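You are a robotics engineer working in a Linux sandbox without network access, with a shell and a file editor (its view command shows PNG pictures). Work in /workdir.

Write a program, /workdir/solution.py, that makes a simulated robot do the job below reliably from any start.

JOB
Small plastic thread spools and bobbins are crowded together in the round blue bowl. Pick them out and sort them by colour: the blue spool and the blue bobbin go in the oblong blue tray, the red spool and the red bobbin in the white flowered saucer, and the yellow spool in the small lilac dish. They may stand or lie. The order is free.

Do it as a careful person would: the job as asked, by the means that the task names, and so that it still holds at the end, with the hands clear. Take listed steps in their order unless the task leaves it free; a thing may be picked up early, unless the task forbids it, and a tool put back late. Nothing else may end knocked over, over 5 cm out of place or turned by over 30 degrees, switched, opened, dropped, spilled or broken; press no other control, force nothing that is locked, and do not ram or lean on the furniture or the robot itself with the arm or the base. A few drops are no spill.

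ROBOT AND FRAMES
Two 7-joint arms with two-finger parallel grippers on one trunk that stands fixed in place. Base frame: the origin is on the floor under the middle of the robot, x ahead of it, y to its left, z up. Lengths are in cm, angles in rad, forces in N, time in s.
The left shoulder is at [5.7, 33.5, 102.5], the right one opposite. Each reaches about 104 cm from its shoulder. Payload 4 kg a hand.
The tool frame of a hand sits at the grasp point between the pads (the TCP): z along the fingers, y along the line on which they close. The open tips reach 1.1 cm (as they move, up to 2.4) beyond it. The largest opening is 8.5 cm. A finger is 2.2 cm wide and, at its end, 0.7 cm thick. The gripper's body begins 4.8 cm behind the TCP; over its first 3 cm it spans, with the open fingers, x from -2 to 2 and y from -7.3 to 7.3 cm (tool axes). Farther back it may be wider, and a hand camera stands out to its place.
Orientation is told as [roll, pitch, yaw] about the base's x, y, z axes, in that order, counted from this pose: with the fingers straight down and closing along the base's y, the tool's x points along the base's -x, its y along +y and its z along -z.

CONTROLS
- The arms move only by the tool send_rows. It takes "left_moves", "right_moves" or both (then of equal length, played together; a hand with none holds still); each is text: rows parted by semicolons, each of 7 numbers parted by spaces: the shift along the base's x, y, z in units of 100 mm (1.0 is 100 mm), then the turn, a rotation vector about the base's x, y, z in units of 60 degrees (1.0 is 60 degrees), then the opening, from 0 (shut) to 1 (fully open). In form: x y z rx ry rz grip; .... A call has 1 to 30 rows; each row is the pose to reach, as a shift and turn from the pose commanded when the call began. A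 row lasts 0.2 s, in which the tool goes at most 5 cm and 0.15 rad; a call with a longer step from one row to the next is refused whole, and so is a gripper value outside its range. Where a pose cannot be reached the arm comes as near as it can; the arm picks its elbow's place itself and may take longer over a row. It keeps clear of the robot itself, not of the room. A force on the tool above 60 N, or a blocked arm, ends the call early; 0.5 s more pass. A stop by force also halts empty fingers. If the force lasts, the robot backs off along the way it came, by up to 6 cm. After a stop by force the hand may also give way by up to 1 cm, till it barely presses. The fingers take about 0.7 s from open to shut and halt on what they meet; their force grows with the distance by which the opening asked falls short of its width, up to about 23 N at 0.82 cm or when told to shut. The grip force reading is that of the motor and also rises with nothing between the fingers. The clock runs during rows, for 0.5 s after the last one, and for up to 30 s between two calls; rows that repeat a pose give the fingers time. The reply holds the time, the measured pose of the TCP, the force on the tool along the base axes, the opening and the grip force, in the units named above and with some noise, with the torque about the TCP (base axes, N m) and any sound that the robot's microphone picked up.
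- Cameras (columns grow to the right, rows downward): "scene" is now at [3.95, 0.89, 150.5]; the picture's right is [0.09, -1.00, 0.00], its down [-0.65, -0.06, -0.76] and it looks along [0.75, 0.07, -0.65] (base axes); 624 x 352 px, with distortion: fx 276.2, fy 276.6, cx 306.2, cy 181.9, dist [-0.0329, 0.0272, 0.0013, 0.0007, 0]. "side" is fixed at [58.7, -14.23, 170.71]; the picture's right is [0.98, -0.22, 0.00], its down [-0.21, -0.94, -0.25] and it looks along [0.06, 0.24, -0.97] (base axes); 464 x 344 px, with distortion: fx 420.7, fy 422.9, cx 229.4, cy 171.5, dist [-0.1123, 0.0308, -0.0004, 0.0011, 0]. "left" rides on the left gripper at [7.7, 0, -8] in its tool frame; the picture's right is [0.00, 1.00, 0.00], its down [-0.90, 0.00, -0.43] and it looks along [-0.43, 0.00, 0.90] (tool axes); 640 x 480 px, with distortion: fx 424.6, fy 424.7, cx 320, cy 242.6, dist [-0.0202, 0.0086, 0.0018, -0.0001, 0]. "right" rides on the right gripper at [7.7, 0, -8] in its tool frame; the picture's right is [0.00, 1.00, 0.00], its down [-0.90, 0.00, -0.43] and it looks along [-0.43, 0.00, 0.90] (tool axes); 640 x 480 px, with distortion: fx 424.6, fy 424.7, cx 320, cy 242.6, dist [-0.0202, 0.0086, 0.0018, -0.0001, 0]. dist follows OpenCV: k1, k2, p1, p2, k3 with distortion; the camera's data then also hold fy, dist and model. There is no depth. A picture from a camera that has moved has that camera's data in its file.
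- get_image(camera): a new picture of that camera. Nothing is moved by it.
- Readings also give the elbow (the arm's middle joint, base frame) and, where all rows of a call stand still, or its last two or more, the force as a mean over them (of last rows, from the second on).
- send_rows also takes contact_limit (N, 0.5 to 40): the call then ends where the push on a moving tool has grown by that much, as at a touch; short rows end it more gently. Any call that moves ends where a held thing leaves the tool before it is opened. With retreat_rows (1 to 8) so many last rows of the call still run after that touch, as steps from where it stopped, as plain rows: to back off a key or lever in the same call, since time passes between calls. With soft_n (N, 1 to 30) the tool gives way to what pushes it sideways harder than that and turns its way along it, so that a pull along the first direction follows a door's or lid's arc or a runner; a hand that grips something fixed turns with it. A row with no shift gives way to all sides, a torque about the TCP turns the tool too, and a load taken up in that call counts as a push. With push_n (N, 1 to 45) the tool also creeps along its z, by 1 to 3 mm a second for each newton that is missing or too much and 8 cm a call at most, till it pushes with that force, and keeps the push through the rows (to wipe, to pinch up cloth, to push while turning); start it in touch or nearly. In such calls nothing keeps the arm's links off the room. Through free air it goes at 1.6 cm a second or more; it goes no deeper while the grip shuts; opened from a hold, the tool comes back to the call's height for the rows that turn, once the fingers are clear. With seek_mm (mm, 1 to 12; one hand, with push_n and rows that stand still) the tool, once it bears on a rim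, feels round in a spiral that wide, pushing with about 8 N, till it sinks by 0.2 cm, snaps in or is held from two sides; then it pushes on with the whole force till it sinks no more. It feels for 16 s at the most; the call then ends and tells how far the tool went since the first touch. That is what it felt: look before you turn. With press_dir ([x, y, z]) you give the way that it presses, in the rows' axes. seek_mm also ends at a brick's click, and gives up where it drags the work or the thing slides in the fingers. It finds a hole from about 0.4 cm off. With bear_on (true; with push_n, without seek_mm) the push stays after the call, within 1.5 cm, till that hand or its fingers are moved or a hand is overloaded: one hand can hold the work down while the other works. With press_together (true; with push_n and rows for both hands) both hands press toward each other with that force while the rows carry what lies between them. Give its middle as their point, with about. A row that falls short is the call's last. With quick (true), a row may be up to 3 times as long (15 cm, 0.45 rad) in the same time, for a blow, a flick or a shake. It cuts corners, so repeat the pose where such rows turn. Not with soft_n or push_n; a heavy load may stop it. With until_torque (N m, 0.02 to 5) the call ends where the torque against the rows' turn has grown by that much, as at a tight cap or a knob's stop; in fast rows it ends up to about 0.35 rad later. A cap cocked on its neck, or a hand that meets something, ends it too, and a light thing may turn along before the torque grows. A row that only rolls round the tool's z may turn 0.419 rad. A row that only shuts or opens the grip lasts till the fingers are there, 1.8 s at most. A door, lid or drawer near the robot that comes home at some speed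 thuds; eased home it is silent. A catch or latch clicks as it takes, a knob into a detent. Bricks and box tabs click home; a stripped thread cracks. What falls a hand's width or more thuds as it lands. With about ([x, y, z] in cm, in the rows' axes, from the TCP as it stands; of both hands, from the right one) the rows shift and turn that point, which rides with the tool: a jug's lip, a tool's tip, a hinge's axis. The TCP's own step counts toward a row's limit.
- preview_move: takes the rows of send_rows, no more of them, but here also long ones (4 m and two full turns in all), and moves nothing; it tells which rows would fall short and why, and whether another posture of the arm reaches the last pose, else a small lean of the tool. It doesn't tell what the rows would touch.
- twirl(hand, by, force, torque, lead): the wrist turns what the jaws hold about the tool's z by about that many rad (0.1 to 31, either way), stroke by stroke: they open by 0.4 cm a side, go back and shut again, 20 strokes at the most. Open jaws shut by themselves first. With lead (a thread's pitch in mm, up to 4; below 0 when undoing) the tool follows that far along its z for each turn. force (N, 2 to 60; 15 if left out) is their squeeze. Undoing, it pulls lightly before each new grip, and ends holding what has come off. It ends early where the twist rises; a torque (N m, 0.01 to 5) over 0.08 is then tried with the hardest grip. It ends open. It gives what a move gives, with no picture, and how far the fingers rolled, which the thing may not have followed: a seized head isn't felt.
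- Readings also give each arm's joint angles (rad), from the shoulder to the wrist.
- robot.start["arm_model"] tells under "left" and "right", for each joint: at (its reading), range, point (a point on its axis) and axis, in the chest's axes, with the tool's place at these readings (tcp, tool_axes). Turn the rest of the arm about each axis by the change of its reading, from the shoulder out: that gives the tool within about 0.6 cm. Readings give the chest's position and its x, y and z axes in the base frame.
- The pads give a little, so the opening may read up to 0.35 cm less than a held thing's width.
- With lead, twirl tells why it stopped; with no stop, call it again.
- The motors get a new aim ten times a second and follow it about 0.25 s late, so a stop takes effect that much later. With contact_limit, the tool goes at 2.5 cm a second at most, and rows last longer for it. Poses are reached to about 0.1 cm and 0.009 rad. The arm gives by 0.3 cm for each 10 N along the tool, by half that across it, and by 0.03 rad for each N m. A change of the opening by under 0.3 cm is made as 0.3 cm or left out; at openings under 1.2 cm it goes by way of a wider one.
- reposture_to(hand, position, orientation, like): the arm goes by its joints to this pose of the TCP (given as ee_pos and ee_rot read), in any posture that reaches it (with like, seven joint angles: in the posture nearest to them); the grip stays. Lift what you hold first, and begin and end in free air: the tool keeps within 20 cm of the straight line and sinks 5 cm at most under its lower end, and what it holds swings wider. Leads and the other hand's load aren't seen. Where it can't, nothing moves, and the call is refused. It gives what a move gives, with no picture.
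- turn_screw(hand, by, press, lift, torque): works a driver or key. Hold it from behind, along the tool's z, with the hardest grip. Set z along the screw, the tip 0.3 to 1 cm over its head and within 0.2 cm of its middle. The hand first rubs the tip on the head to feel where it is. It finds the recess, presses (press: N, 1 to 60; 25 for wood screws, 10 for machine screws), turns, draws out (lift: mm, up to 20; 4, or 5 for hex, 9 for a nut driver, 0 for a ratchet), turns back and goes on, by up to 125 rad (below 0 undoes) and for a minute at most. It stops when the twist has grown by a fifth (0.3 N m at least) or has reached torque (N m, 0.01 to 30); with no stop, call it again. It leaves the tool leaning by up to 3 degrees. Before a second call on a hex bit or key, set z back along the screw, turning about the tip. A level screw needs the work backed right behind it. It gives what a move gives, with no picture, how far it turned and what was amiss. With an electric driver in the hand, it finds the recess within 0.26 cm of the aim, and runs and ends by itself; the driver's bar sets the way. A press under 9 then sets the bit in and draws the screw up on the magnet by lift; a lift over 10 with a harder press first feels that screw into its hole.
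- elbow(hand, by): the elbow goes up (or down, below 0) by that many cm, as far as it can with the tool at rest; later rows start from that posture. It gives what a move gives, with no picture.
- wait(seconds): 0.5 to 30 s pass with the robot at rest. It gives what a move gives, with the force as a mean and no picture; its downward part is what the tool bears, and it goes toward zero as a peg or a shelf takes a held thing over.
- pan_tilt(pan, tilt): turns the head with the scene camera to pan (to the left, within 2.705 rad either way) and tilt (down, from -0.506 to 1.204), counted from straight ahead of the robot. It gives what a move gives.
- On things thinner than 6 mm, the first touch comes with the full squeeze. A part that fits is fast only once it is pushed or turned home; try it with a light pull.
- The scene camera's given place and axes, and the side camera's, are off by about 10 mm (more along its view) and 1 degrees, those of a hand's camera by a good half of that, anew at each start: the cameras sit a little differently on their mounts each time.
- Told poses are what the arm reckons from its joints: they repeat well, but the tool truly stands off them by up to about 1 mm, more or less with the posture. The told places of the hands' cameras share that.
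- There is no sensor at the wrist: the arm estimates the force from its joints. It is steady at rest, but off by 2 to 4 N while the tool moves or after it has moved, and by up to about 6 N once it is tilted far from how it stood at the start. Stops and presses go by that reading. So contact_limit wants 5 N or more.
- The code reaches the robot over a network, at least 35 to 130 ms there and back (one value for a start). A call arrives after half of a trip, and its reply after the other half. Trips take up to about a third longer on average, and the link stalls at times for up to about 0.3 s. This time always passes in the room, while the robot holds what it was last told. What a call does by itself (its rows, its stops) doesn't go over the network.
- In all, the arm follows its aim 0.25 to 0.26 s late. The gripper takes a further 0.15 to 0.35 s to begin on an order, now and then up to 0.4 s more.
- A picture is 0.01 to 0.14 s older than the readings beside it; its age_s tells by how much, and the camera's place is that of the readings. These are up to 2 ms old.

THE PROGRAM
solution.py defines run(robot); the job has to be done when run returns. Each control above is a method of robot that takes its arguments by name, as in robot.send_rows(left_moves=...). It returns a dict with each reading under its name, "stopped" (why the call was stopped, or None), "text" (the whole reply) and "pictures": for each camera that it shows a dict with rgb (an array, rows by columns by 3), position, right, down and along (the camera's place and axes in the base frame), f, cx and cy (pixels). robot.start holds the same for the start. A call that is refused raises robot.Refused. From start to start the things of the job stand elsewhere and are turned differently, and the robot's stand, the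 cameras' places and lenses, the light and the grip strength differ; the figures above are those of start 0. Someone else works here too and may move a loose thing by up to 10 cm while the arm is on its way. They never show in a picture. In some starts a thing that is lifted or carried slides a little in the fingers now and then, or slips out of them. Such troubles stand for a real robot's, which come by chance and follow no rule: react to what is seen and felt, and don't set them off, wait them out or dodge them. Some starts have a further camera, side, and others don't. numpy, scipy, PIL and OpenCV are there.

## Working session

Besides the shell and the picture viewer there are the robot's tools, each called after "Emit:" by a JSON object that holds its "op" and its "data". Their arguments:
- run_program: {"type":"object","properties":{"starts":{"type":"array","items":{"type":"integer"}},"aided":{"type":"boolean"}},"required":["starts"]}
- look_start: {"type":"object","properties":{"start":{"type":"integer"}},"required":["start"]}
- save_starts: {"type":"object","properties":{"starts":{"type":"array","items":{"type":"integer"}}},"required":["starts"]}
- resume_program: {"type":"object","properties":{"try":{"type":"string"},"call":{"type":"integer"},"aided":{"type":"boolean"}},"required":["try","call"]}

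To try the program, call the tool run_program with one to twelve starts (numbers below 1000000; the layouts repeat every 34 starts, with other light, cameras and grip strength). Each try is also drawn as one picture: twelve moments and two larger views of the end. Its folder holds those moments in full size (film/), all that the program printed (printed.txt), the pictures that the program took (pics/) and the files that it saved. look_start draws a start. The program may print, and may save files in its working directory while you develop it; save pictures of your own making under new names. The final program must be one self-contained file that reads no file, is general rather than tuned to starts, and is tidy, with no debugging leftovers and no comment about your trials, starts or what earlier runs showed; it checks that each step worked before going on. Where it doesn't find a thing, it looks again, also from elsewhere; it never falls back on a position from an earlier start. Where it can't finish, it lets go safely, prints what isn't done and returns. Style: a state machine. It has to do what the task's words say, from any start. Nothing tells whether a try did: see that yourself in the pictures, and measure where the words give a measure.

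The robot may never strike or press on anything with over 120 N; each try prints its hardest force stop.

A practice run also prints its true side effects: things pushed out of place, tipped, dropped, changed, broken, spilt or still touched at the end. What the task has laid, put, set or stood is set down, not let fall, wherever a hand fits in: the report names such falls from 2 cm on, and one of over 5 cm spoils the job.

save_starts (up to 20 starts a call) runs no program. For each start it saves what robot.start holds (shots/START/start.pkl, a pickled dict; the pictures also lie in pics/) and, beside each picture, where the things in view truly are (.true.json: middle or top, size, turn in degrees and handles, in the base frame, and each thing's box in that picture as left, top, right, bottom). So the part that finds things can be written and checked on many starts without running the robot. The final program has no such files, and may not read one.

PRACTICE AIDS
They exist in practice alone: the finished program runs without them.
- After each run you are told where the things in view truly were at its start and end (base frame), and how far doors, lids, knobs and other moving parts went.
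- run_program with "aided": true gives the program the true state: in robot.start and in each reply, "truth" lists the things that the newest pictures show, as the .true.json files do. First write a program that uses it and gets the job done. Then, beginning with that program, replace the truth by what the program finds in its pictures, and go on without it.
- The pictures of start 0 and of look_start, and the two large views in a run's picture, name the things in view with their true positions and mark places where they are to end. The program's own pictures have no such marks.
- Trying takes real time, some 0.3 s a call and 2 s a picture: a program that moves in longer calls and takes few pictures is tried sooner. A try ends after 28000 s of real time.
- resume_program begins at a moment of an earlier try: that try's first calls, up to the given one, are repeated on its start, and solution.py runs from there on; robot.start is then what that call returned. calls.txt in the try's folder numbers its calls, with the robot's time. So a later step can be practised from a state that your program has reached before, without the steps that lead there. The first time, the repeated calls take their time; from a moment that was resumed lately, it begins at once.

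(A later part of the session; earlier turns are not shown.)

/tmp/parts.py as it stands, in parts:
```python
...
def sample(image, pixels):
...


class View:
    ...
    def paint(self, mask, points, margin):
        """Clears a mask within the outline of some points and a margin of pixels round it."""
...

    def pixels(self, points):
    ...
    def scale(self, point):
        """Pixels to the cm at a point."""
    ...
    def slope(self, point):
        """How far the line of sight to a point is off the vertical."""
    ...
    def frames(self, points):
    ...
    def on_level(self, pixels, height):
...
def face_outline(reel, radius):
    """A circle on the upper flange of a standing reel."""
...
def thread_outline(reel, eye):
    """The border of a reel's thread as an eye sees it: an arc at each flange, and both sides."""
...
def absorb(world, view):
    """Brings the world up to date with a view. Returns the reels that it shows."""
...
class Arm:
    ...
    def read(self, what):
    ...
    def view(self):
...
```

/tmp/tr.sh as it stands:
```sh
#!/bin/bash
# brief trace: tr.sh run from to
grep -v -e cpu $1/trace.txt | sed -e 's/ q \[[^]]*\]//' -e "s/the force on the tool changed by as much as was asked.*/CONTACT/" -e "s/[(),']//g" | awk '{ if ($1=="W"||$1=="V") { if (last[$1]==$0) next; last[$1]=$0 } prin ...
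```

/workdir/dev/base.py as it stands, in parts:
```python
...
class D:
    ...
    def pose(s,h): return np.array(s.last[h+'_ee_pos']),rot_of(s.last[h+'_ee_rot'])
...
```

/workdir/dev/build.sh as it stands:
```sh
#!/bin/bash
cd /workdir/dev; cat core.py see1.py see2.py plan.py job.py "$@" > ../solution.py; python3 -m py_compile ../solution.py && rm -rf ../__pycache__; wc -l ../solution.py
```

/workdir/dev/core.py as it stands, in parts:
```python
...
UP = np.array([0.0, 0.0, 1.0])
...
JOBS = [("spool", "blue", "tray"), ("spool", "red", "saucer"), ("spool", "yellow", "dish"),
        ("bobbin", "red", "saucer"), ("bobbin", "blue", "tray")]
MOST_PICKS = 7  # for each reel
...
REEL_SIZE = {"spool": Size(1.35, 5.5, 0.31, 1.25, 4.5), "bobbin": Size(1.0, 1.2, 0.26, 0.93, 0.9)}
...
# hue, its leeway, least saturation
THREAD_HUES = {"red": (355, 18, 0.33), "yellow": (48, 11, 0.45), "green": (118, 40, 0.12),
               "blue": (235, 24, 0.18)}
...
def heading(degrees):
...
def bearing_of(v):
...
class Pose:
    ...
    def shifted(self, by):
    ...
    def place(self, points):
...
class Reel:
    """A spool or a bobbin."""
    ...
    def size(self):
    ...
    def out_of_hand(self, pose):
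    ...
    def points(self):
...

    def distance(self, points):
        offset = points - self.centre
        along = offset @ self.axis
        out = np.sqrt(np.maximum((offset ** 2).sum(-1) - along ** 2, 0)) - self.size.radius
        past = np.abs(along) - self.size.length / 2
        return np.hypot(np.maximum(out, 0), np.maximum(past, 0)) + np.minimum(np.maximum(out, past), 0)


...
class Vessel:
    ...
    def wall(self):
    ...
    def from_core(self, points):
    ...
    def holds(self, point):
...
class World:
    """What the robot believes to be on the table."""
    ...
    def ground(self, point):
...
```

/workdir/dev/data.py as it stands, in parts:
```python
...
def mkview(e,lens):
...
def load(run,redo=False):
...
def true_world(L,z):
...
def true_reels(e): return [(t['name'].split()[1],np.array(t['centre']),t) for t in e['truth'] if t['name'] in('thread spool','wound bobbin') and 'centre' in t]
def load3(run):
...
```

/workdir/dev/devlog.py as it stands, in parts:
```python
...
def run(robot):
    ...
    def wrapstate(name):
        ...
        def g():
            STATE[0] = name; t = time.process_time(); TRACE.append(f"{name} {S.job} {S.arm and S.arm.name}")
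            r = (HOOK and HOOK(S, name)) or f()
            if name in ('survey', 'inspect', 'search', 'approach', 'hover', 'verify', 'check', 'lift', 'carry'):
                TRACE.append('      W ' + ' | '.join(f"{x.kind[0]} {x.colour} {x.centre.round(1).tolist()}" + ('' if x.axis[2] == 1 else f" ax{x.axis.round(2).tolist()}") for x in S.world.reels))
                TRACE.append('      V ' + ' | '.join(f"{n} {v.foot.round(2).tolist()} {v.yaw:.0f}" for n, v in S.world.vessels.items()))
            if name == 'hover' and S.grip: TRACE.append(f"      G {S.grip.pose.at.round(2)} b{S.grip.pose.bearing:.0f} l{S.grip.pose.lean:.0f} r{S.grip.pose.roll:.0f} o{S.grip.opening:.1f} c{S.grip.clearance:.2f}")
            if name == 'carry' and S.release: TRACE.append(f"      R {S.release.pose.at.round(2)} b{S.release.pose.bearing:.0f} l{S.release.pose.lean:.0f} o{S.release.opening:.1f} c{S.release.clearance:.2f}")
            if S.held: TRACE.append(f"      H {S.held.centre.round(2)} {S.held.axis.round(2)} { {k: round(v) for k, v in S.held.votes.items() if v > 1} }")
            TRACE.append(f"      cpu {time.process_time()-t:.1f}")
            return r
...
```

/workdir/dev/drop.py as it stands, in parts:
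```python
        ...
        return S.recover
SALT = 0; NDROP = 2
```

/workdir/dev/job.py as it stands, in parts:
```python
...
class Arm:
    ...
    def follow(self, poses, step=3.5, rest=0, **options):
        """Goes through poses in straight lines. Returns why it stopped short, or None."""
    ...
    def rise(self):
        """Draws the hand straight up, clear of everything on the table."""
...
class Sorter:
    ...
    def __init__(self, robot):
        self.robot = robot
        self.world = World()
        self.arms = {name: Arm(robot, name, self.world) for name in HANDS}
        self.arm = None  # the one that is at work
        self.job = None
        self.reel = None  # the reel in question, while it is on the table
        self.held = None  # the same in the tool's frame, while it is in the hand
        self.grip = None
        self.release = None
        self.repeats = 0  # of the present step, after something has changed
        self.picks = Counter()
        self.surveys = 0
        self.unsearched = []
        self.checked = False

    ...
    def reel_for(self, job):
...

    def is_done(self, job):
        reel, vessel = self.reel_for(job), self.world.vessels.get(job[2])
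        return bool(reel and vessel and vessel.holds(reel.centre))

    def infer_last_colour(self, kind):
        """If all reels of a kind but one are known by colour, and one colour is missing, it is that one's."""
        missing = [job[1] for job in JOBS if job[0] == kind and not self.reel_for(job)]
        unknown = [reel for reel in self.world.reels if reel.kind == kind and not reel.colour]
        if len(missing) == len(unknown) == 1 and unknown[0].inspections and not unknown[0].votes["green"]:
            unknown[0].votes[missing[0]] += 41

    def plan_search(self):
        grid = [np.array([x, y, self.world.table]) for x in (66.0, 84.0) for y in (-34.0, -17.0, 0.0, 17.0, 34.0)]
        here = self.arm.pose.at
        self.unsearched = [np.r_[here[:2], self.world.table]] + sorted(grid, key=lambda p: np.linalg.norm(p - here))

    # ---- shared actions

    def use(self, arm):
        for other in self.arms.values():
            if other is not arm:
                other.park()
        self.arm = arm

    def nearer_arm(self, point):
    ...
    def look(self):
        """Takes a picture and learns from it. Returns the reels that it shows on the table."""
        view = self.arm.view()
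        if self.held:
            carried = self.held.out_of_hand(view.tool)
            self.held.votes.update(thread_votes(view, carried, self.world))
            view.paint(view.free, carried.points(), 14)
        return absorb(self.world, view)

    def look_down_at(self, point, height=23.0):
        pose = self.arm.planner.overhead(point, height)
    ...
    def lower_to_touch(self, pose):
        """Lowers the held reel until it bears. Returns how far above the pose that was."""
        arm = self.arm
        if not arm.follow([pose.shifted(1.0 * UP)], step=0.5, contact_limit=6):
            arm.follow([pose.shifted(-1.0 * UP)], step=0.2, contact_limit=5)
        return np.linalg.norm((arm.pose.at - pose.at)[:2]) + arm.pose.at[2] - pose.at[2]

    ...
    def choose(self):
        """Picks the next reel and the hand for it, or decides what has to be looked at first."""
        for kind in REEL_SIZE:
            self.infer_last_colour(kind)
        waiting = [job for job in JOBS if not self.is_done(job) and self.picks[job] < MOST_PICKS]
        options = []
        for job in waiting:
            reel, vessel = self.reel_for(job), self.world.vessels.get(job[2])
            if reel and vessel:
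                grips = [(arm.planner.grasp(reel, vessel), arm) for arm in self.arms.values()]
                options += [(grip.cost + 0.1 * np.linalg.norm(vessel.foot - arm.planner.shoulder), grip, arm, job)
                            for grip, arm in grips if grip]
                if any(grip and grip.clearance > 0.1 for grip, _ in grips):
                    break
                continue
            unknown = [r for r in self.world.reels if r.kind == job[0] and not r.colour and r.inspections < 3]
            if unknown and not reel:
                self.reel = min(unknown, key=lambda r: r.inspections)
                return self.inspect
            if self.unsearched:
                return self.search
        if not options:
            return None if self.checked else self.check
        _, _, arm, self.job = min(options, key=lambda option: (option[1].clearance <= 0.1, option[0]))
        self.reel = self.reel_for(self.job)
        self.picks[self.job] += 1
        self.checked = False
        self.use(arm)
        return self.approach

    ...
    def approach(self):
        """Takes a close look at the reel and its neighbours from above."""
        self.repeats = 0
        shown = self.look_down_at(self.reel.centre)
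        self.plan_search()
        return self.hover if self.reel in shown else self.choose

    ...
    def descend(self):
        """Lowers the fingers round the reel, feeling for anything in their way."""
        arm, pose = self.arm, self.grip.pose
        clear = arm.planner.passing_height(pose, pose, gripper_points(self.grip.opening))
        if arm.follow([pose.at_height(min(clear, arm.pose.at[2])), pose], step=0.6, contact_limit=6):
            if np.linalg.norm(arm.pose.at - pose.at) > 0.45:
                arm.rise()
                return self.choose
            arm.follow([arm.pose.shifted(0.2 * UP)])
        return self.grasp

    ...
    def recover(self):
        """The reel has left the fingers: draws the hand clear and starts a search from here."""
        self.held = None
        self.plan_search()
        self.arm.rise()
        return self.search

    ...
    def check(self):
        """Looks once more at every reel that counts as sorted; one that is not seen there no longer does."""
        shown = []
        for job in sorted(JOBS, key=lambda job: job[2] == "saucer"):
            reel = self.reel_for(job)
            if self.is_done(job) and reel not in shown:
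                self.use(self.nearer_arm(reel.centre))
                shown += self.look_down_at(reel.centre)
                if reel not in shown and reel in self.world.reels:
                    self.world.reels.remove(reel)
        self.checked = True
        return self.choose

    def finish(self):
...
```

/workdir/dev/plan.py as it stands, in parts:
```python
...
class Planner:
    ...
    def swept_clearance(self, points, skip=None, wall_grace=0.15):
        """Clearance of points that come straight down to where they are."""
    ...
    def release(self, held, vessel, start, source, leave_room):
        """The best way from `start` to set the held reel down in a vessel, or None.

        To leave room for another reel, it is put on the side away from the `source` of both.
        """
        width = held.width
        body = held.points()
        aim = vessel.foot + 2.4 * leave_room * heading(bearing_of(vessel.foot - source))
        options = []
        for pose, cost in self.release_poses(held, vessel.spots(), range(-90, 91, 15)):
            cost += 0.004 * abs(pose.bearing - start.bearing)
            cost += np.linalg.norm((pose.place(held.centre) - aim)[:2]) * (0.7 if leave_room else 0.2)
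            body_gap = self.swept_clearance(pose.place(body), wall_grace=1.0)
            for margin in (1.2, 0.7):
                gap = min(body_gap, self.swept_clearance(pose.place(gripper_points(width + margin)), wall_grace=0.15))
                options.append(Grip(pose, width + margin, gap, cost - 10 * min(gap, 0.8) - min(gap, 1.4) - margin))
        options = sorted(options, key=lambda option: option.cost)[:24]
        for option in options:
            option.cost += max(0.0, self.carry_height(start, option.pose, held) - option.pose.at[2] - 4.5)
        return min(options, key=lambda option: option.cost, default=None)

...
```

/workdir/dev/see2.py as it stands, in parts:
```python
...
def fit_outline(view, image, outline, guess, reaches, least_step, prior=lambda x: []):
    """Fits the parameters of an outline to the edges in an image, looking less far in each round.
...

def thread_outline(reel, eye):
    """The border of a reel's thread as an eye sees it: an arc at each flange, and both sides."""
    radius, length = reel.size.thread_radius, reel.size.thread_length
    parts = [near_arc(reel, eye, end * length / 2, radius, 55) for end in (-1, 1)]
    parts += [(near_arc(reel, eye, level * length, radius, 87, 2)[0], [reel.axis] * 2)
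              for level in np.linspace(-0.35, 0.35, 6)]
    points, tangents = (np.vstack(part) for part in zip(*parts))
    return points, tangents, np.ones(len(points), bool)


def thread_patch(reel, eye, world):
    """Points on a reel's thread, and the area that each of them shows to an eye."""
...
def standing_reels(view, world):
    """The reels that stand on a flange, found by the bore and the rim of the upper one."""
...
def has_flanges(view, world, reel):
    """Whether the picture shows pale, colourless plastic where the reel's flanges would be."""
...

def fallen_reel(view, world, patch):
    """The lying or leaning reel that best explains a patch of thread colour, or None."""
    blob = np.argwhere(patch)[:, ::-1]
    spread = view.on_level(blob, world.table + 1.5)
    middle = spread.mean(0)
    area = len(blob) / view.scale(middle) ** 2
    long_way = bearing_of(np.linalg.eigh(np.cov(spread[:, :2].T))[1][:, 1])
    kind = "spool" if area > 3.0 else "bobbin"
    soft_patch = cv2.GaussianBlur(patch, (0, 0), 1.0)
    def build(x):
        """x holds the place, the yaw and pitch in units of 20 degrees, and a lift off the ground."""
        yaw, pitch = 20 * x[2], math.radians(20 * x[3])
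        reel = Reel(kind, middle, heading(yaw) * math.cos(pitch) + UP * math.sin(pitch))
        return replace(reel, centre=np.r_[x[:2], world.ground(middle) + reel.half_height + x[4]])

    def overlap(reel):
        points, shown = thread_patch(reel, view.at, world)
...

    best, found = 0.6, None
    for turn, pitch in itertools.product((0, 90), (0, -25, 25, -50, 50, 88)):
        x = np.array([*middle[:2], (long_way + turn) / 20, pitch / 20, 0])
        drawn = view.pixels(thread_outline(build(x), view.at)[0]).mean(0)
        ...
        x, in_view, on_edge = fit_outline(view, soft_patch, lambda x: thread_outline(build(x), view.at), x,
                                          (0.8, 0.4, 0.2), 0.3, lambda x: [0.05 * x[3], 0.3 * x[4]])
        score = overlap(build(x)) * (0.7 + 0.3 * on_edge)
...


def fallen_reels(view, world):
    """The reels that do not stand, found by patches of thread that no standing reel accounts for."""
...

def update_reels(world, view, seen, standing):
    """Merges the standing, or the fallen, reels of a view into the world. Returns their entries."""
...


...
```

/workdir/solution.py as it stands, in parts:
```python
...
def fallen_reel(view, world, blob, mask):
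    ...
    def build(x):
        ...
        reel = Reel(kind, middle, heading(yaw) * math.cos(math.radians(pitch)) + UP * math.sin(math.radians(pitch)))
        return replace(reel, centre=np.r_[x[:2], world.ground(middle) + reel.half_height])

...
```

View /tmp/v/m.png

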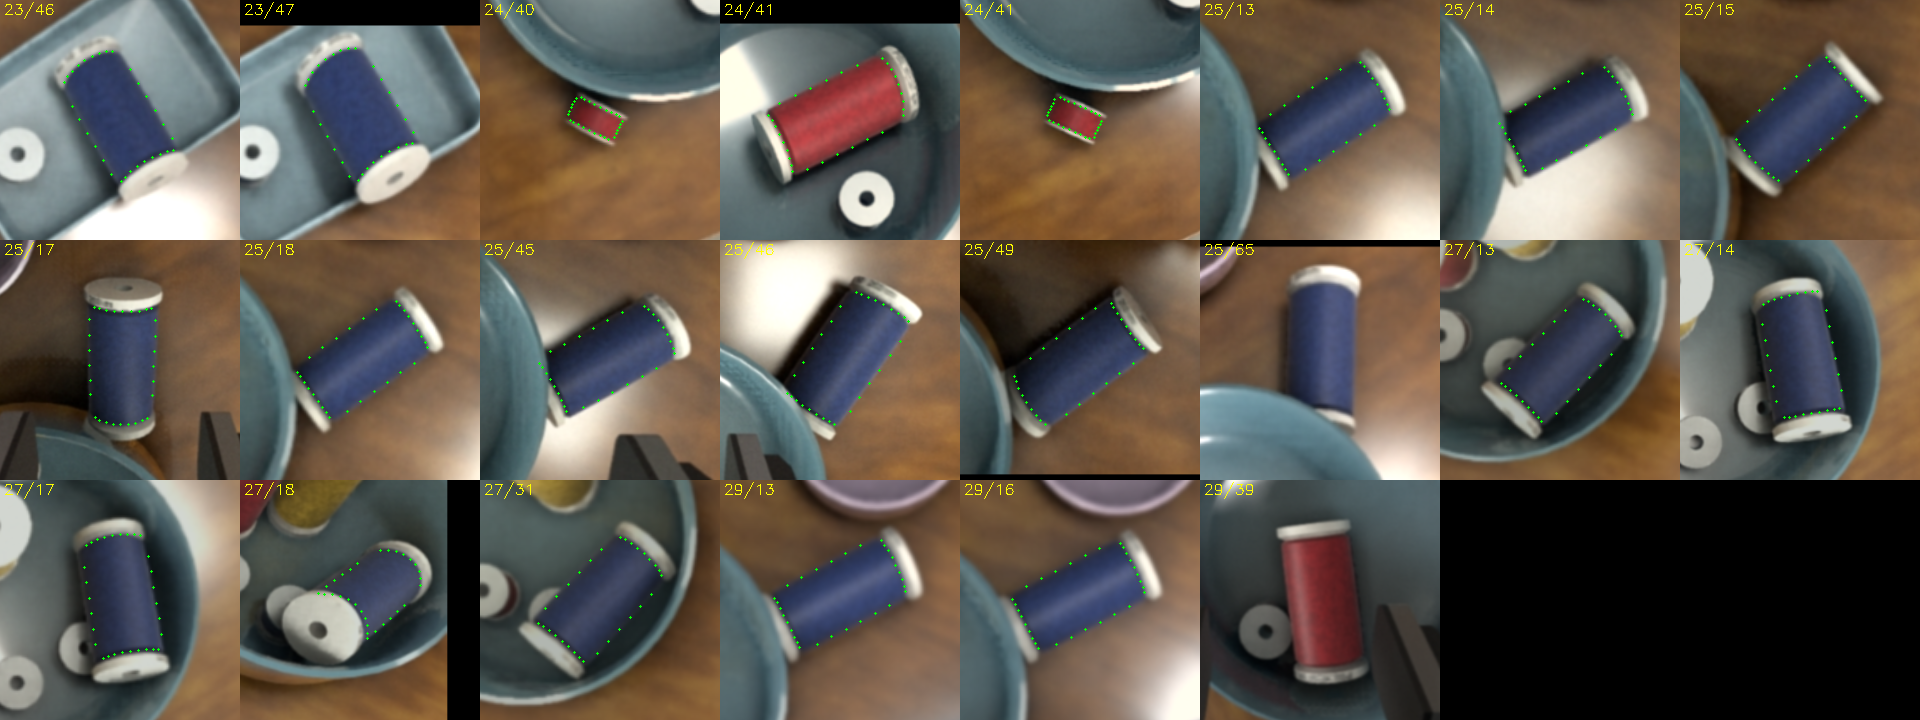

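```bash
cd /workdir/dev; python3 - <<'E'
def sub(f,a,b):
    s=open(f).read(); assert s.count(a)==1,(f,a,s.count(a)); open(f,'w').write(s.replace(a,b))
sub('see2.py','"""x holds the place, the yaw and pitch in units of 20 degrees, and a lift off the ground."""','"""x holds the place, then the yaw and the pitch in units of 20 degrees."""')
sub('see2.py',' + reel.half_height + x[4]]',' + reel.half_height]')
sub('see2.py','pitch / 20, 0])','pitch / 20])')
sub('see2.py','[0.05 * x[3], 0.3 * x[4]]','[0.05 * x[3]]')
E
cat > /tmp/tfp.py <<'E'
exec(open('/workdir/dev/data.py').read())
n=0
for run in sys.argv[1:]:
    L,lens,z=load3(run); TW=true_world(L,z); W=World(z,dict(TW.vessels))
    for i,e in enumerate(L):
        v=mkview(e,lens[e['hand']])
        if e['held']: v.paint(v.free,Reel(*e['held']).out_of_hand(v.tool).points(),14)
        W.reels=[]; S=standing_reels(v,W); W.reels=list(S); F=fallen_reels(v,W); n+=1
        for f in F+S:
            T=[(np.linalg.norm(c-f.centre),t['tilt']) for k,c,t in true_reels(e) if k==f.kind]
            d,tilt=min(T,default=(9,0))
            if d>0.7 or (f.upright!=(not 30<tilt<150)): print(os.path.basename(run),i,e['tag'],f.kind,f.centre,f.axis,round(d,1),tilt,'slope',round(v.slope(f.centre)))
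print(n)
E
cd /workdir; python3 /tmp/tf1.py runs/010_* | sed -e 's/array//' | grep -e '<<<<' -e Counter; (python3 /tmp/tfp.py runs/009_* > /tmp/a.txt &  python3 /tmp/tfp.py runs/010_* > /tmp/b.txt; wait); cat /tmp/a.txt /tmp/b.txt
```

```text
start27 13 spool [67.3 -8.4 77.5] 74 -96.0 slope 6 -> ('spool', ([ 0.1 , -0.1 , -0.84]), 156, 0) 0.8 <<<<
start27 14 spool [67.3 -8.4 77.5] 74 -96.0 slope 17 -> ('spool', ([ 0.04, -0.35, -0.86]), 160, 0) 0.9 <<<<
start27 17 spool [67.3 -8.4 77.5] 74 -96.0 slope 13 -> ('spool', ([ 0.06, -0.31, -0.86]), 159, 0) 0.6 <<<<
start29 39 spool [73.   3.1 76.6] 90 164.0 slope 9 -> None 0.4 <<<<
Counter({'good': 87, 'bad': 3, 'miss': 1})
009_start10 0 survey spool [81.02  4.69 78.04] [-0.62 -0.01  0.79] 1.5 0 slope 34
009_start17 6 survey bobbin [78.58 -2.51 76.49] [-0.46  0.45 -0.77] 7.1 0 slope 21
476
010_start24 27 approach spool [80.43 -8.5  78.35] [-0.53 -0.33  0.78] 1.2 0 slope 35
010_start24 36 approach spool [80.38 -8.53 78.35] [-0.53 -0.32  0.79] 1.2 0 slope 35
010_start25 72 search spool [75.47 -5.62 78.22] [-0.66  0.03  0.75] 1.5 0 slope 30
010_start25 110 search spool [75.58 -5.54 78.24] [-0.64  0.04  0.76] 1.3 0 slope 30
010_start26 8 survey bobbin [77.04  9.56 76.12] [-0.61 -0.61 -0.51] 17.6 0 slope 15
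010_start26 10 approach bobbin [67.03 -2.72 76.43] [-0.59 -0.79 -0.16] 5.6 0 slope 6
010_start27 13 search spool [67.4  -8.5  76.66] [-0.91  0.41  0.01] 0.9 74 slope 6
010_start27 14 approach spool [67.34 -8.75 76.64] [-0.94  0.34  0.  ] 0.9 74 slope 17
010_start27 17 search spool [67.36 -8.71 76.64] [-0.94  0.35  0.  ] 0.9 74 slope 13
010_start27 18 inspect spool [63.18 -6.63 78.14] [0. 0. 1.] 4.5 74 slope 31
010_start27 19 approach spool [67.32 -8.79 76.69] [-0.94  0.35  0.02] 0.9 74 slope 17
010_start30 22 lift bobbin [66.74 -0.47 76.46] [ 0.49 -0.56 -0.67] 5.4 0 slope 18
538
```

```bash
cat > /tmp/show.py <<'E'
exec(open('/workdir/dev/data.py').read())
ims=[]
for a in sys.argv[1:]:
    run,i=a.split(':'); L,lens,z=load3('/workdir/runs/'+run); e=L[int(i)]; v=mkview(e,lens[e['hand']]); W=true_world(L,z)
    if e['held']: v.paint(v.free,Reel(*e['held']).out_of_hand(v.tool).points(),14)
    S=standing_reels(v,W); W.reels=list(S); F=fallen_reels(v,W)
    im=np.clip(v.rgb*(0.6+0.4*v.free[...,None]),0,255).astype(np.uint8)
    for r in S:
        for p in v.pixels(face_outline(r,r.size.radius)[0]): cv2.circle(im,tuple(map(int,p)),1,(255,0,255),-1)
    for r in F:
        for p in v.pixels(thread_outline(r,v.at)[0]): cv2.circle(im,tuple(map(int,p)),1,(0,255,0),-1)
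    cv2.putText(im,a,(5,20),0,.6,(255,255,0),2); ims.append(im)
while len(ims)%3: ims.append(ims[0]*0)
cv2.imwrite('/tmp/v/m.png',np.vstack([np.hstack(ims[i:i+3]) for i in range(0,len(ims),3)])[...,::-1])
E
python3 /tmp/show.py 009_start17:6 010_start26:8 010_start26:10 010_start30:22 010_start27:18 010_start27:14
```

```text
(no output)
```

View /tmp/v/m.png

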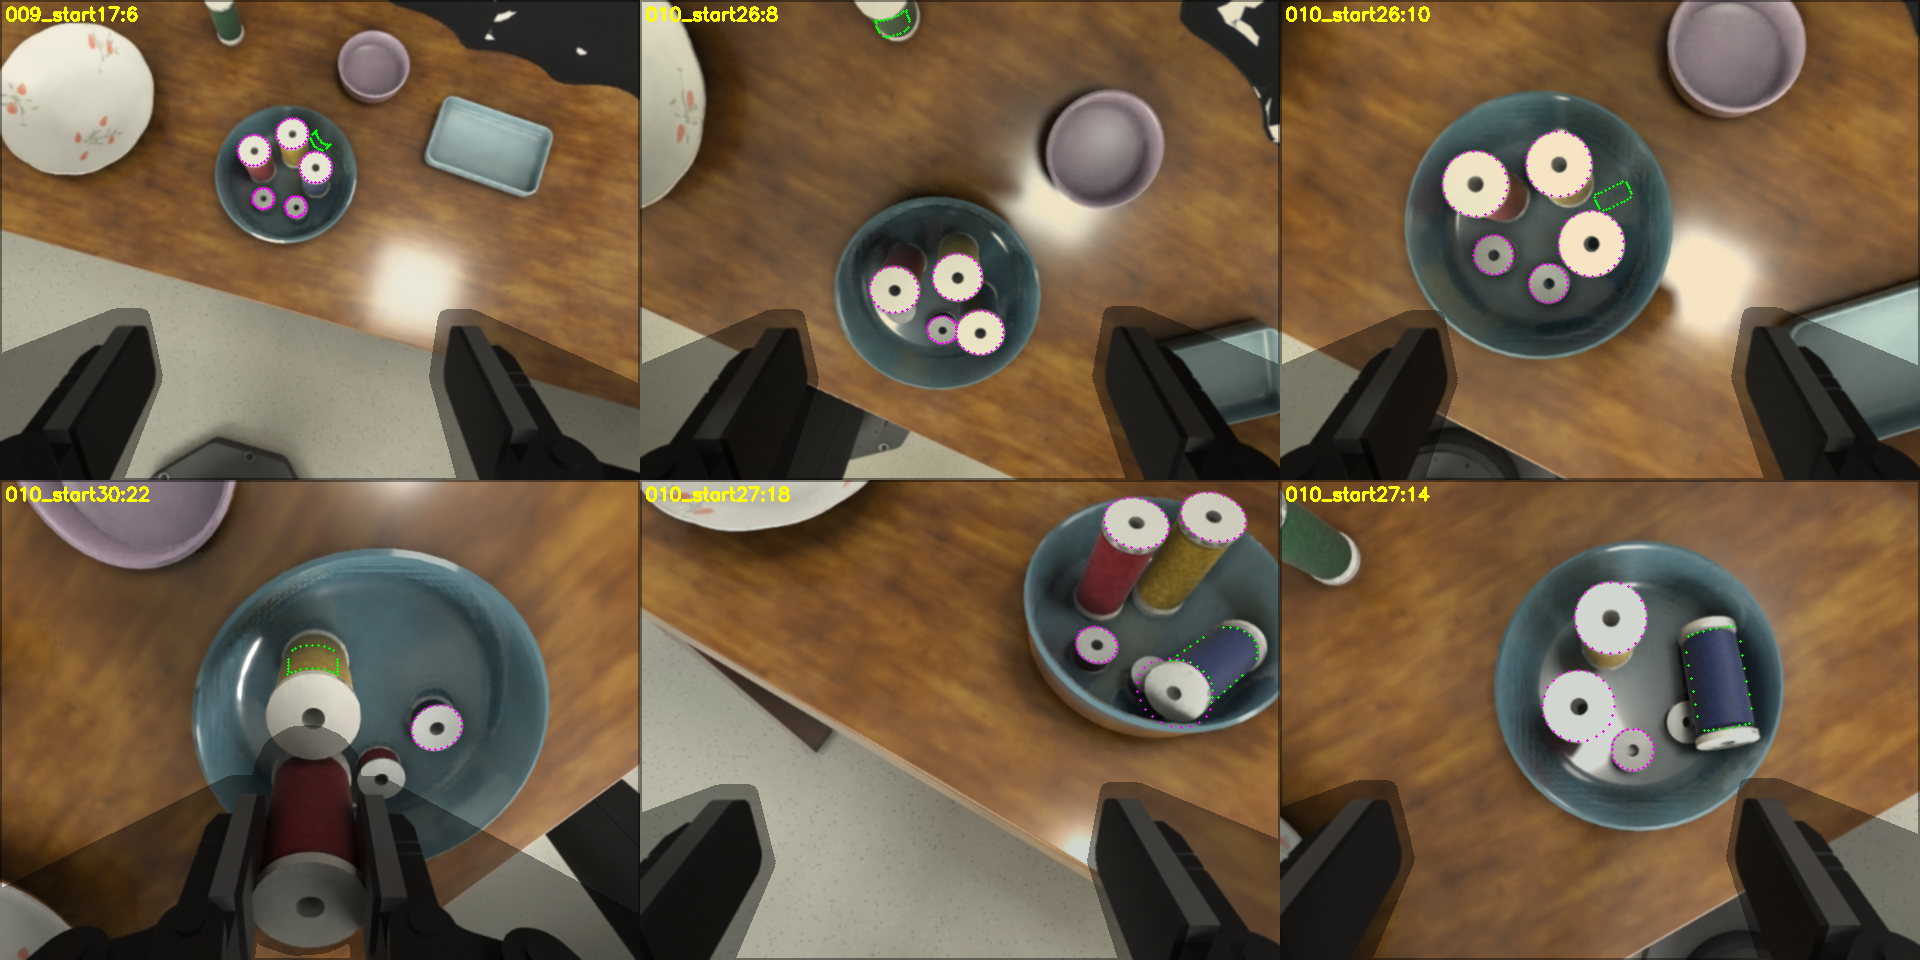

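```bash
cd /workdir/dev; python3 - <<'E'
def sub(f,a,b):
    s=open(f).read(); assert s.count(a)==1,(f,a,s.count(a)); open(f,'w').write(s.replace(a,b))
def cut(f,a,b,new):
    s=open(f).read(); i=s.index(a); j=s.index(b,i); open(f,'w').write(s[:i]+new+s[j:])
sub('core.py','"green": (118, 40, 0.12)','"green": (125, 27, 0.2)')
sub('see2.py','''def thread_outline(reel, eye):
    """The border of a reel's thread as an eye sees it: an arc at each flange, and both sides."""''','''def thread_outline(reel, eye, fringe=0.0):
    """The border of a reel's thread as an eye sees it: an arc at each flange, and both sides.

    The sides fade into their surroundings, so they may seem to lie out or in by a `fringe`.
    """''')
sub('see2.py','level * length, radius, 87, 2)','level * length, radius + fringe, 87, 2)')
cut('see2.py','def fallen_reel(','def update_reels','''def fallen_reel(view, world, kind, patch):
    """The lying or leaning reel that best explains a patch of thread colour, or None."""
    blob = np.argwhere(patch)[:, ::-1]
    spread = view.on_level(blob, world.table + 1.5)
    middle = spread.mean(0)
    long_way = bearing_of(np.linalg.eigh(np.cov(spread[:, :2].T))[1][:, 1])
    soft_patch = cv2.GaussianBlur(patch, (0, 0), 1.0)

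    def build(x):
        """x holds the place, then the yaw and the pitch in units of 20 degrees, then the fringe."""
        yaw, pitch = 20 * x[2], math.radians(20 * x[3])
        reel = Reel(kind, middle, heading(yaw) * math.cos(pitch) + UP * math.sin(pitch))
        return replace(reel, centre=np.r_[x[:2], world.ground(middle) + reel.half_height])

    def overlap(reel):
        points, shown = thread_patch(reel, view.at, world)
        both = shown @ sample(patch, view.pixels(points))
        return both / (shown.sum() + max(len(blob) / view.scale(points.mean(0)) ** 2 - both, 0))

    best, found = 0.6, None
    for turn, pitch in itertools.product((0, 90), (0, -25, 25, -50, 50, 88)):
        x = np.array([*middle[:2], (long_way + turn) / 20, pitch / 20, 0])
        drawn = view.pixels(thread_outline(build(x), view.at)[0]).mean(0)
        x[:2] += np.subtract(*view.on_level(np.array([blob.mean(0), drawn]), build(x).centre[2]))[:2]
        if overlap(build(x)) < 0.4:
            continue
        x, _, on_edge = fit_outline(view, soft_patch, lambda x: thread_outline(build(x), view.at, x[4]), x,
                                    (0.8, 0.4, 0.2), 0.3, lambda x: [0.03 * x[3], 0.3 * x[4]])
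        score = overlap(build(x)) * (0.7 + 0.3 * on_edge)
        if score > best:
            best, found = score, build(x)
    plausible = found and not found.upright and view.frames(found.points()).mean() > 0.9
    return found if plausible and has_flanges(view, world, found) else None


def fallen_reels(view, world):
    """The job's reels that do not stand, found by patches of thread that no standing reel accounts for."""
    open_ground = view.free.copy()
    for reel in world.reels:
        if reel.upright and view.slope(reel.centre) < 70:
            view.paint(open_ground, reel.points(), 3)
    border = cv2.dilate(1 - view.free, np.ones((7, 7))) > 0
    found = []
    for kind, colour, _ in JOBS:
        full_area = 2 * REEL_SIZE[kind].thread_radius * REEL_SIZE[kind].thread_length
        patches = cv2.morphologyEx(np.uint8(view.threads[colour] * open_ground), cv2.MORPH_OPEN, np.ones((3, 3)))
        count, labels, stats, middles = cv2.connectedComponentsWithStats(patches)
        for label in range(1, count):
            middle = view.on_level(middles[label][None], world.table + 1.5)[0]
            share = stats[label, cv2.CC_STAT_AREA] / view.scale(middle) ** 2 / full_area
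            if 0.4 < share < 1.8 and view.slope(middle) < 45 and not border[labels == label].any():
                found.append(fallen_reel(view, world, kind, np.float32(labels == label)))
    return [reel for reel in found if reel]


''')
E
cd /workdir; python3 /tmp/tf1.py runs/010_* | sed -e 's/array//' > /tmp/c.txt; grep -e '<<<<' -e Counter /tmp/c.txt; grep -o 'start2[357].*' /tmp/c.txt | awk '{print $1,$2,$(NF-1)}' | tr '\n' ' '; (python3 /tmp/tfp.py runs/009_* > /tmp/a.txt &  python3 /tmp/tfp.py runs/010_* > /tmp/b.txt; wait); cat /tmp/a.txt /tmp/b.txt
```

```text
start27 13 spool [67.3 -8.4 77.5] 74 -96.0 slope 6 -> ('spool', ([ 0.11, -0.1 , -0.84]), 156, 1) 0.7 <<<<
start27 17 spool [67.3 -8.4 77.5] 74 -96.0 slope 13 -> ('spool', ([ 0.06, -0.31, -0.86]), 160, 0) 0.6 <<<<
start29 39 spool [73.   3.1 76.6] 90 164.0 slope 9 -> None 0.0 <<<<
start29 40 spool [ 73.1 -11.6  76.6] 90 63.0 slope 27 -> None 0.7 <<<<
start29 40 spool [73.   3.1 76.6] 90 164.0 slope 8 -> ('spool', ([0.05, 0.28, 0.66]), 77, 14) 0.7 <<<<
Counter({'good': 86, 'bad': 3, 'miss': 2})
start23 13 4) start23 14 0) start23 22 13) start23 23 15) start23 24 15) start23 44 14) start23 45 13) start23 46 14) start23 47 15) start23 48 13) start25 13 7) start25 14 6) start25 15 -8) start25 16 0) start25 17 -2) start25 18 0) start25 45 5) start25 46 0) start25 49 -4) start25 65 3) start25 101 15) start25 102 17) start25 103 16) start25 107 14) start25 108 16) start25 109 16) start27 13 0.7 start27 14 17) start27 15 17) start27 17 0.6 start27 18 19) start27 20 21) start27 28 18) start27 31 22) start27 35 7) start27 49 16) start27 51 15) start27 65 18) start27 66 19) 476
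010_start27 13 search spool [67.41 -8.5  76.66] [-0.91  0.41  0.01] 0.8 74 slope 6
010_start27 17 search spool [67.36 -8.71 76.64] [-0.94  0.35 -0.  ] 0.9 74 slope 13
010_start27 18 inspect spool [63.18 -6.63 78.14] [0. 0. 1.] 4.5 74 slope 31
010_start27 61 search spool [67.47 -8.25 76.8 ] [-0.89  0.45  0.06] 0.7 74 slope 18
010_start29 40 search spool [73.05  3.38 77.26] [0.22 0.94 0.24] 0.7 90 slope 8
538
```

```bash
cd /workdir; /tmp/tr.sh runs/010_start28 | grep -v '^      V' | awk '/DROP/{f=1} f' | head -40 | cut -c1-220
```

```text
DROP spool red saucer t=0.63
      R [ 73.57 -15.71  80.12] b15 l20 o3.9 c1.45
      H [-0.78 -0.    2.35] [-0.26  0.    0.97] {red: 10284}
recover spool red saucer left
search spool red saucer left
    113.7 send left pos [72.87 19.29 94.25] open 8.51 F [0.6 -1.4 2.0]  
    pic 18
      W s yellow [76.7 -0.3 77.9] | b blue [71.5 -1.8 75.7] | b red [71.5 1.4 75.7] | s blue [73.8 -15.6 77.7] | s green [87.5 9.9 77.5] | s red [81.3 17.0 76.3] ax[-0.99 0.11 0.08]
choose spool red saucer left
approach spool red saucer left
    116.7 send left pos [77.74 17.71 87.13] open 8.51 F [0.9 -0.5 1.0]  
    pic 19
      W s yellow [76.7 -0.3 77.9] | b blue [71.5 -1.8 75.7] | b red [71.5 1.4 75.7] | s blue [73.8 -15.6 77.7] | s green [87.5 9.8 77.5]
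choose spool red saucer left
search spool red saucer left
    119.5 send left pos [74.18 18.53 94.21] open 8.51 F [1.9 -2.4 2.1]  
    pic 20
      W s yellow [76.7 -0.3 77.9] | b blue [71.5 -1.8 75.7] | b red [71.5 1.4 75.7] | s blue [73.8 -15.6 77.7] | s green [87.5 9.8 77.5] | s red [81.2 17.0 76.4] ax[-0.99 0.12 0.11]
choose spool red saucer left
approach spool red saucer left
    122.3 send left pos [77.66 17.7 87.2] open 8.51 F [-0.2 -0.7 0.7]  
    pic 21
      W s yellow [76.7 -0.3 77.9] | b blue [71.5 -1.8 75.7] | b red [71.5 1.4 75.7] | s blue [73.8 -15.6 77.7] | s green [87.5 9.8 77.5]
choose spool red saucer left
search spool red saucer left
    125.1 send left pos [74.19 18.52 94.21] open 8.51 F [0.6 -1.6 1.4]  
    pic 22
      W s yellow [76.7 -0.3 77.9] | b blue [71.5 -1.8 75.7] | b red [71.5 1.4 75.7] | s blue [73.8 -15.6 77.7] | s green [87.4 9.8 77.5] | s red [81.3 17.0 76.3] ax[-0.99 0.11 0.08]
choose spool red saucer left
approach spool red saucer left
    128.1 send left pos [77.73 17.77 87.17] open 8.51 F [0.2 -1.0 2.4]  
    pic 23
      W s yellow [76.7 -0.3 77.9] | b blue [71.5 -1.8 75.7] | b red [71.5 1.4 75.7] | s blue [73.8 -15.6 77.7] | s green [87.5 9.8 77.5]
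choose spool red saucer left
search spool red saucer left
    130.9 send left pos [74.21 18.48 94.21] open 8.51 F [1.6 -2.2 0.9]  
    pic 24
      W s yellow [76.7 -0.3 77.9] | b blue [71.5 -1.8 75.7] | b red [71.5 1.4 75.7] | s blue [73.8 -15.6 77.7] | s green [87.5 9.8 77.5] | s red [81.5 16.9 76.3] ax[-0.99 0.11 -0.1]
choose spool red saucer left
approach spool red saucer left
```

```bash
cd /workdir; ls shots | wc -l; python3 - <<'E'
import json,glob,collections,numpy as np,pickle
D=collections.defaultdict(list)
def add(t):
    if 'centre' in t: D[t['name']].append(t['centre']+t['size']+[t.get('yaw',0)])
for f in glob.glob('shots/*/pics/*.true.json'):
    j=json.load(open(f))
    for t in (j if isinstance(j,list) else j.get('things',[])): add(t)
for f in glob.glob('runs/010_*/log.pkl'):
    for e in pickle.load(open(f,'rb')):
        for t in e['truth']: add(t)
for k,v in D.items():
    v=np.array(v); print(k,len(v),v.min(0).round(0).tolist(),v.max(0).round(0).tolist())
E
```

```text
40Traceback (most recent call last):
  File "<stdin>", line 10, in <module>
  File "<stdin>", line 4, in add
KeyError: 'size'
```

View /workdir/runs/010_start25/film.png

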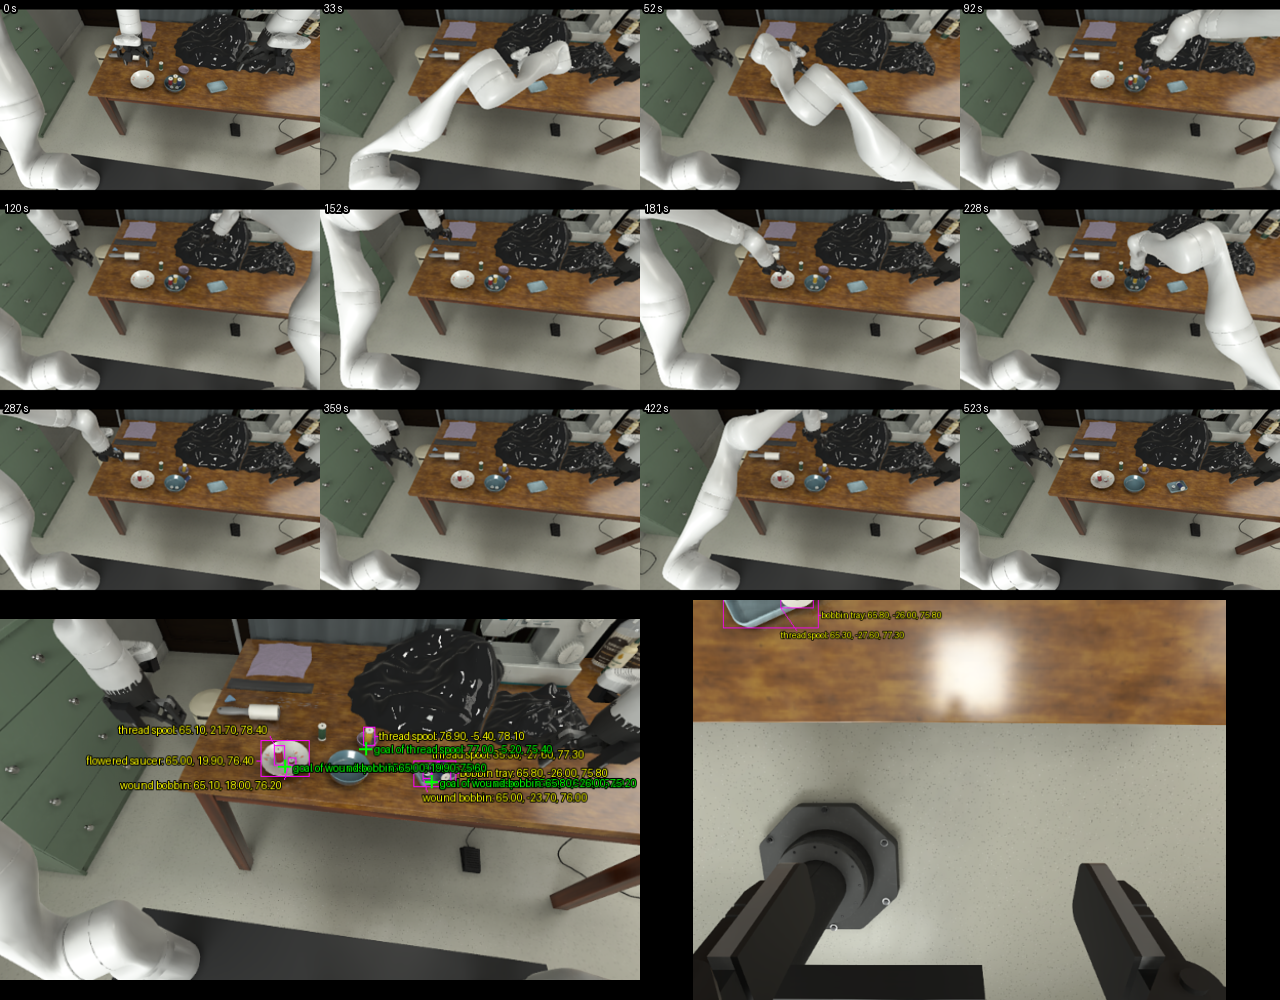

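```bash
cd /workdir/dev; python3 - <<'E'
def sub(f,a,b):
    s=open(f).read(); assert s.count(a)==1,(f,a,s.count(a)); open(f,'w').write(s.replace(a,b))
def cut(f,a,b,new):
    s=open(f).read(); i=s.index(a); j=s.index(b,i); open(f,'w').write(s[:i]+new+s[j:])
# vessels
sub('core.py','''    def distance(self, points):
        table, cell''','''    def room_round(self, points):
        """How far the outermost of some points stays inside the foot of the wall."""
        return self.wall[1][0] - self.from_core(points).max()

    def distance(self, points):
        table, cell''')
sub('plan.py','''            body_gap = self.swept_clearance(pose.place(body), wall_grace=1.0)
''','''            body_gap = min(self.swept_clearance(pose.place(body), wall_grace=1.0),
                           vessel.room_round(pose.place(body)) + 0.5)
''')
sub('plan.py',', wall_grace=0.15))\n                options','))\n                options')
# job
sub('job.py','''        self.unsearched = []
''','''        self.missing = set()  # the jobs whose reel or vessel is not known
        self.unsearched = []
''')
cut('job.py','    def is_done','    def infer_last','''    def is_done(self, job):
        reel, vessel = self.reel_for(job), self.world.vessels.get(job[2])
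        return bool(reel and vessel and vessel.holds(reel.centre))

    def needs_moving(self, job):
        """Whether a reel is not in its vessel, or juts out over the rim of one in which it could lie flat."""
        if not self.is_done(job):
            return True
        juts_out = self.world.vessels[job[2]].room_round(self.reel_for(job).points()) < -0.6
        return juts_out and job[2] != "dish" and self.picks[job] < 4

''')
cut('job.py','    def plan_search','    # ---- shared','''    def plan_search(self):
        """Lists the points to look at: under the hand first, then the bowl and the table round it."""
        here = np.r_[self.arm.pose.at[:2], self.world.table]
        bowl = self.world.vessels.get("bowl")
        middle = bowl.foot if bowl else np.array([68.0, 0.0, self.world.table])
        grid = [middle + (x, y, 0.0) for x in (0.0, 12.0) for y in (-32.0, -16.0, 0.0, 16.0, 32.0)]
        self.unsearched = [here] + sorted(grid, key=lambda point: np.linalg.norm(point - here))

''')
sub('job.py','''            absorb(self.world, view)
        self.plan_search()
''','''            absorb(self.world, view)
''')
sub('job.py','''        waiting = [job for job in JOBS if not self.is_done(job) and self.picks[job] < MOST_PICKS]
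''','''        waiting = [job for job in JOBS if self.needs_moving(job) and self.picks[job] < MOST_PICKS]
        missing = {job for job in waiting if not (self.reel_for(job) and job[2] in self.world.vessels)}
        if missing - self.missing:
            self.plan_search()
        self.missing = missing
''')
sub('job.py','''        shown = self.look_down_at(self.reel.centre)
        self.plan_search()
''','''        shown = self.look_down_at(self.reel.centre, 23.0 + 2.5 * ((self.picks[self.job] - 1) % 3))
''')
sub('job.py','''        self.held = None
        self.plan_search()
        self.arm.rise()
        return self.search
''','''        self.held = None
        self.arm.rise()
        self.look_down_at(self.arm.pose.at, 27.0)
        return self.choose
''')
sub('job.py','draws the hand clear and starts a search from here.','draws the hand clear and looks at what lies below.')
sub('job.py','''        self.look_down_at(self.reel.centre)
        self.plan_search()
''','''        self.look_down_at(self.reel.centre)
''')
sub('job.py','''        self.checked = True
''','''        self.checked = True
        self.missing.clear()
''')
sub('job.py','''            if np.linalg.norm(arm.pose.at - pose.at) > 0.45:''','''            if np.linalg.norm(arm.pose.at - pose.at) > (1.0 if self.reel.kind == "spool" else 0.45):''')
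sub('job.py','arm.follow([pose.shifted(-1.0 * UP)]','arm.follow([pose.shifted(-1.4 * UP)]')
sub('drop.py','SALT = 0','SALT = 0')
sub('devlog.py',"'lift', 'carry'):","'lift', 'carry', 'recover'):")
E
./build.sh devlog.py drop.py
```

```text
1459 ../solution.py
```

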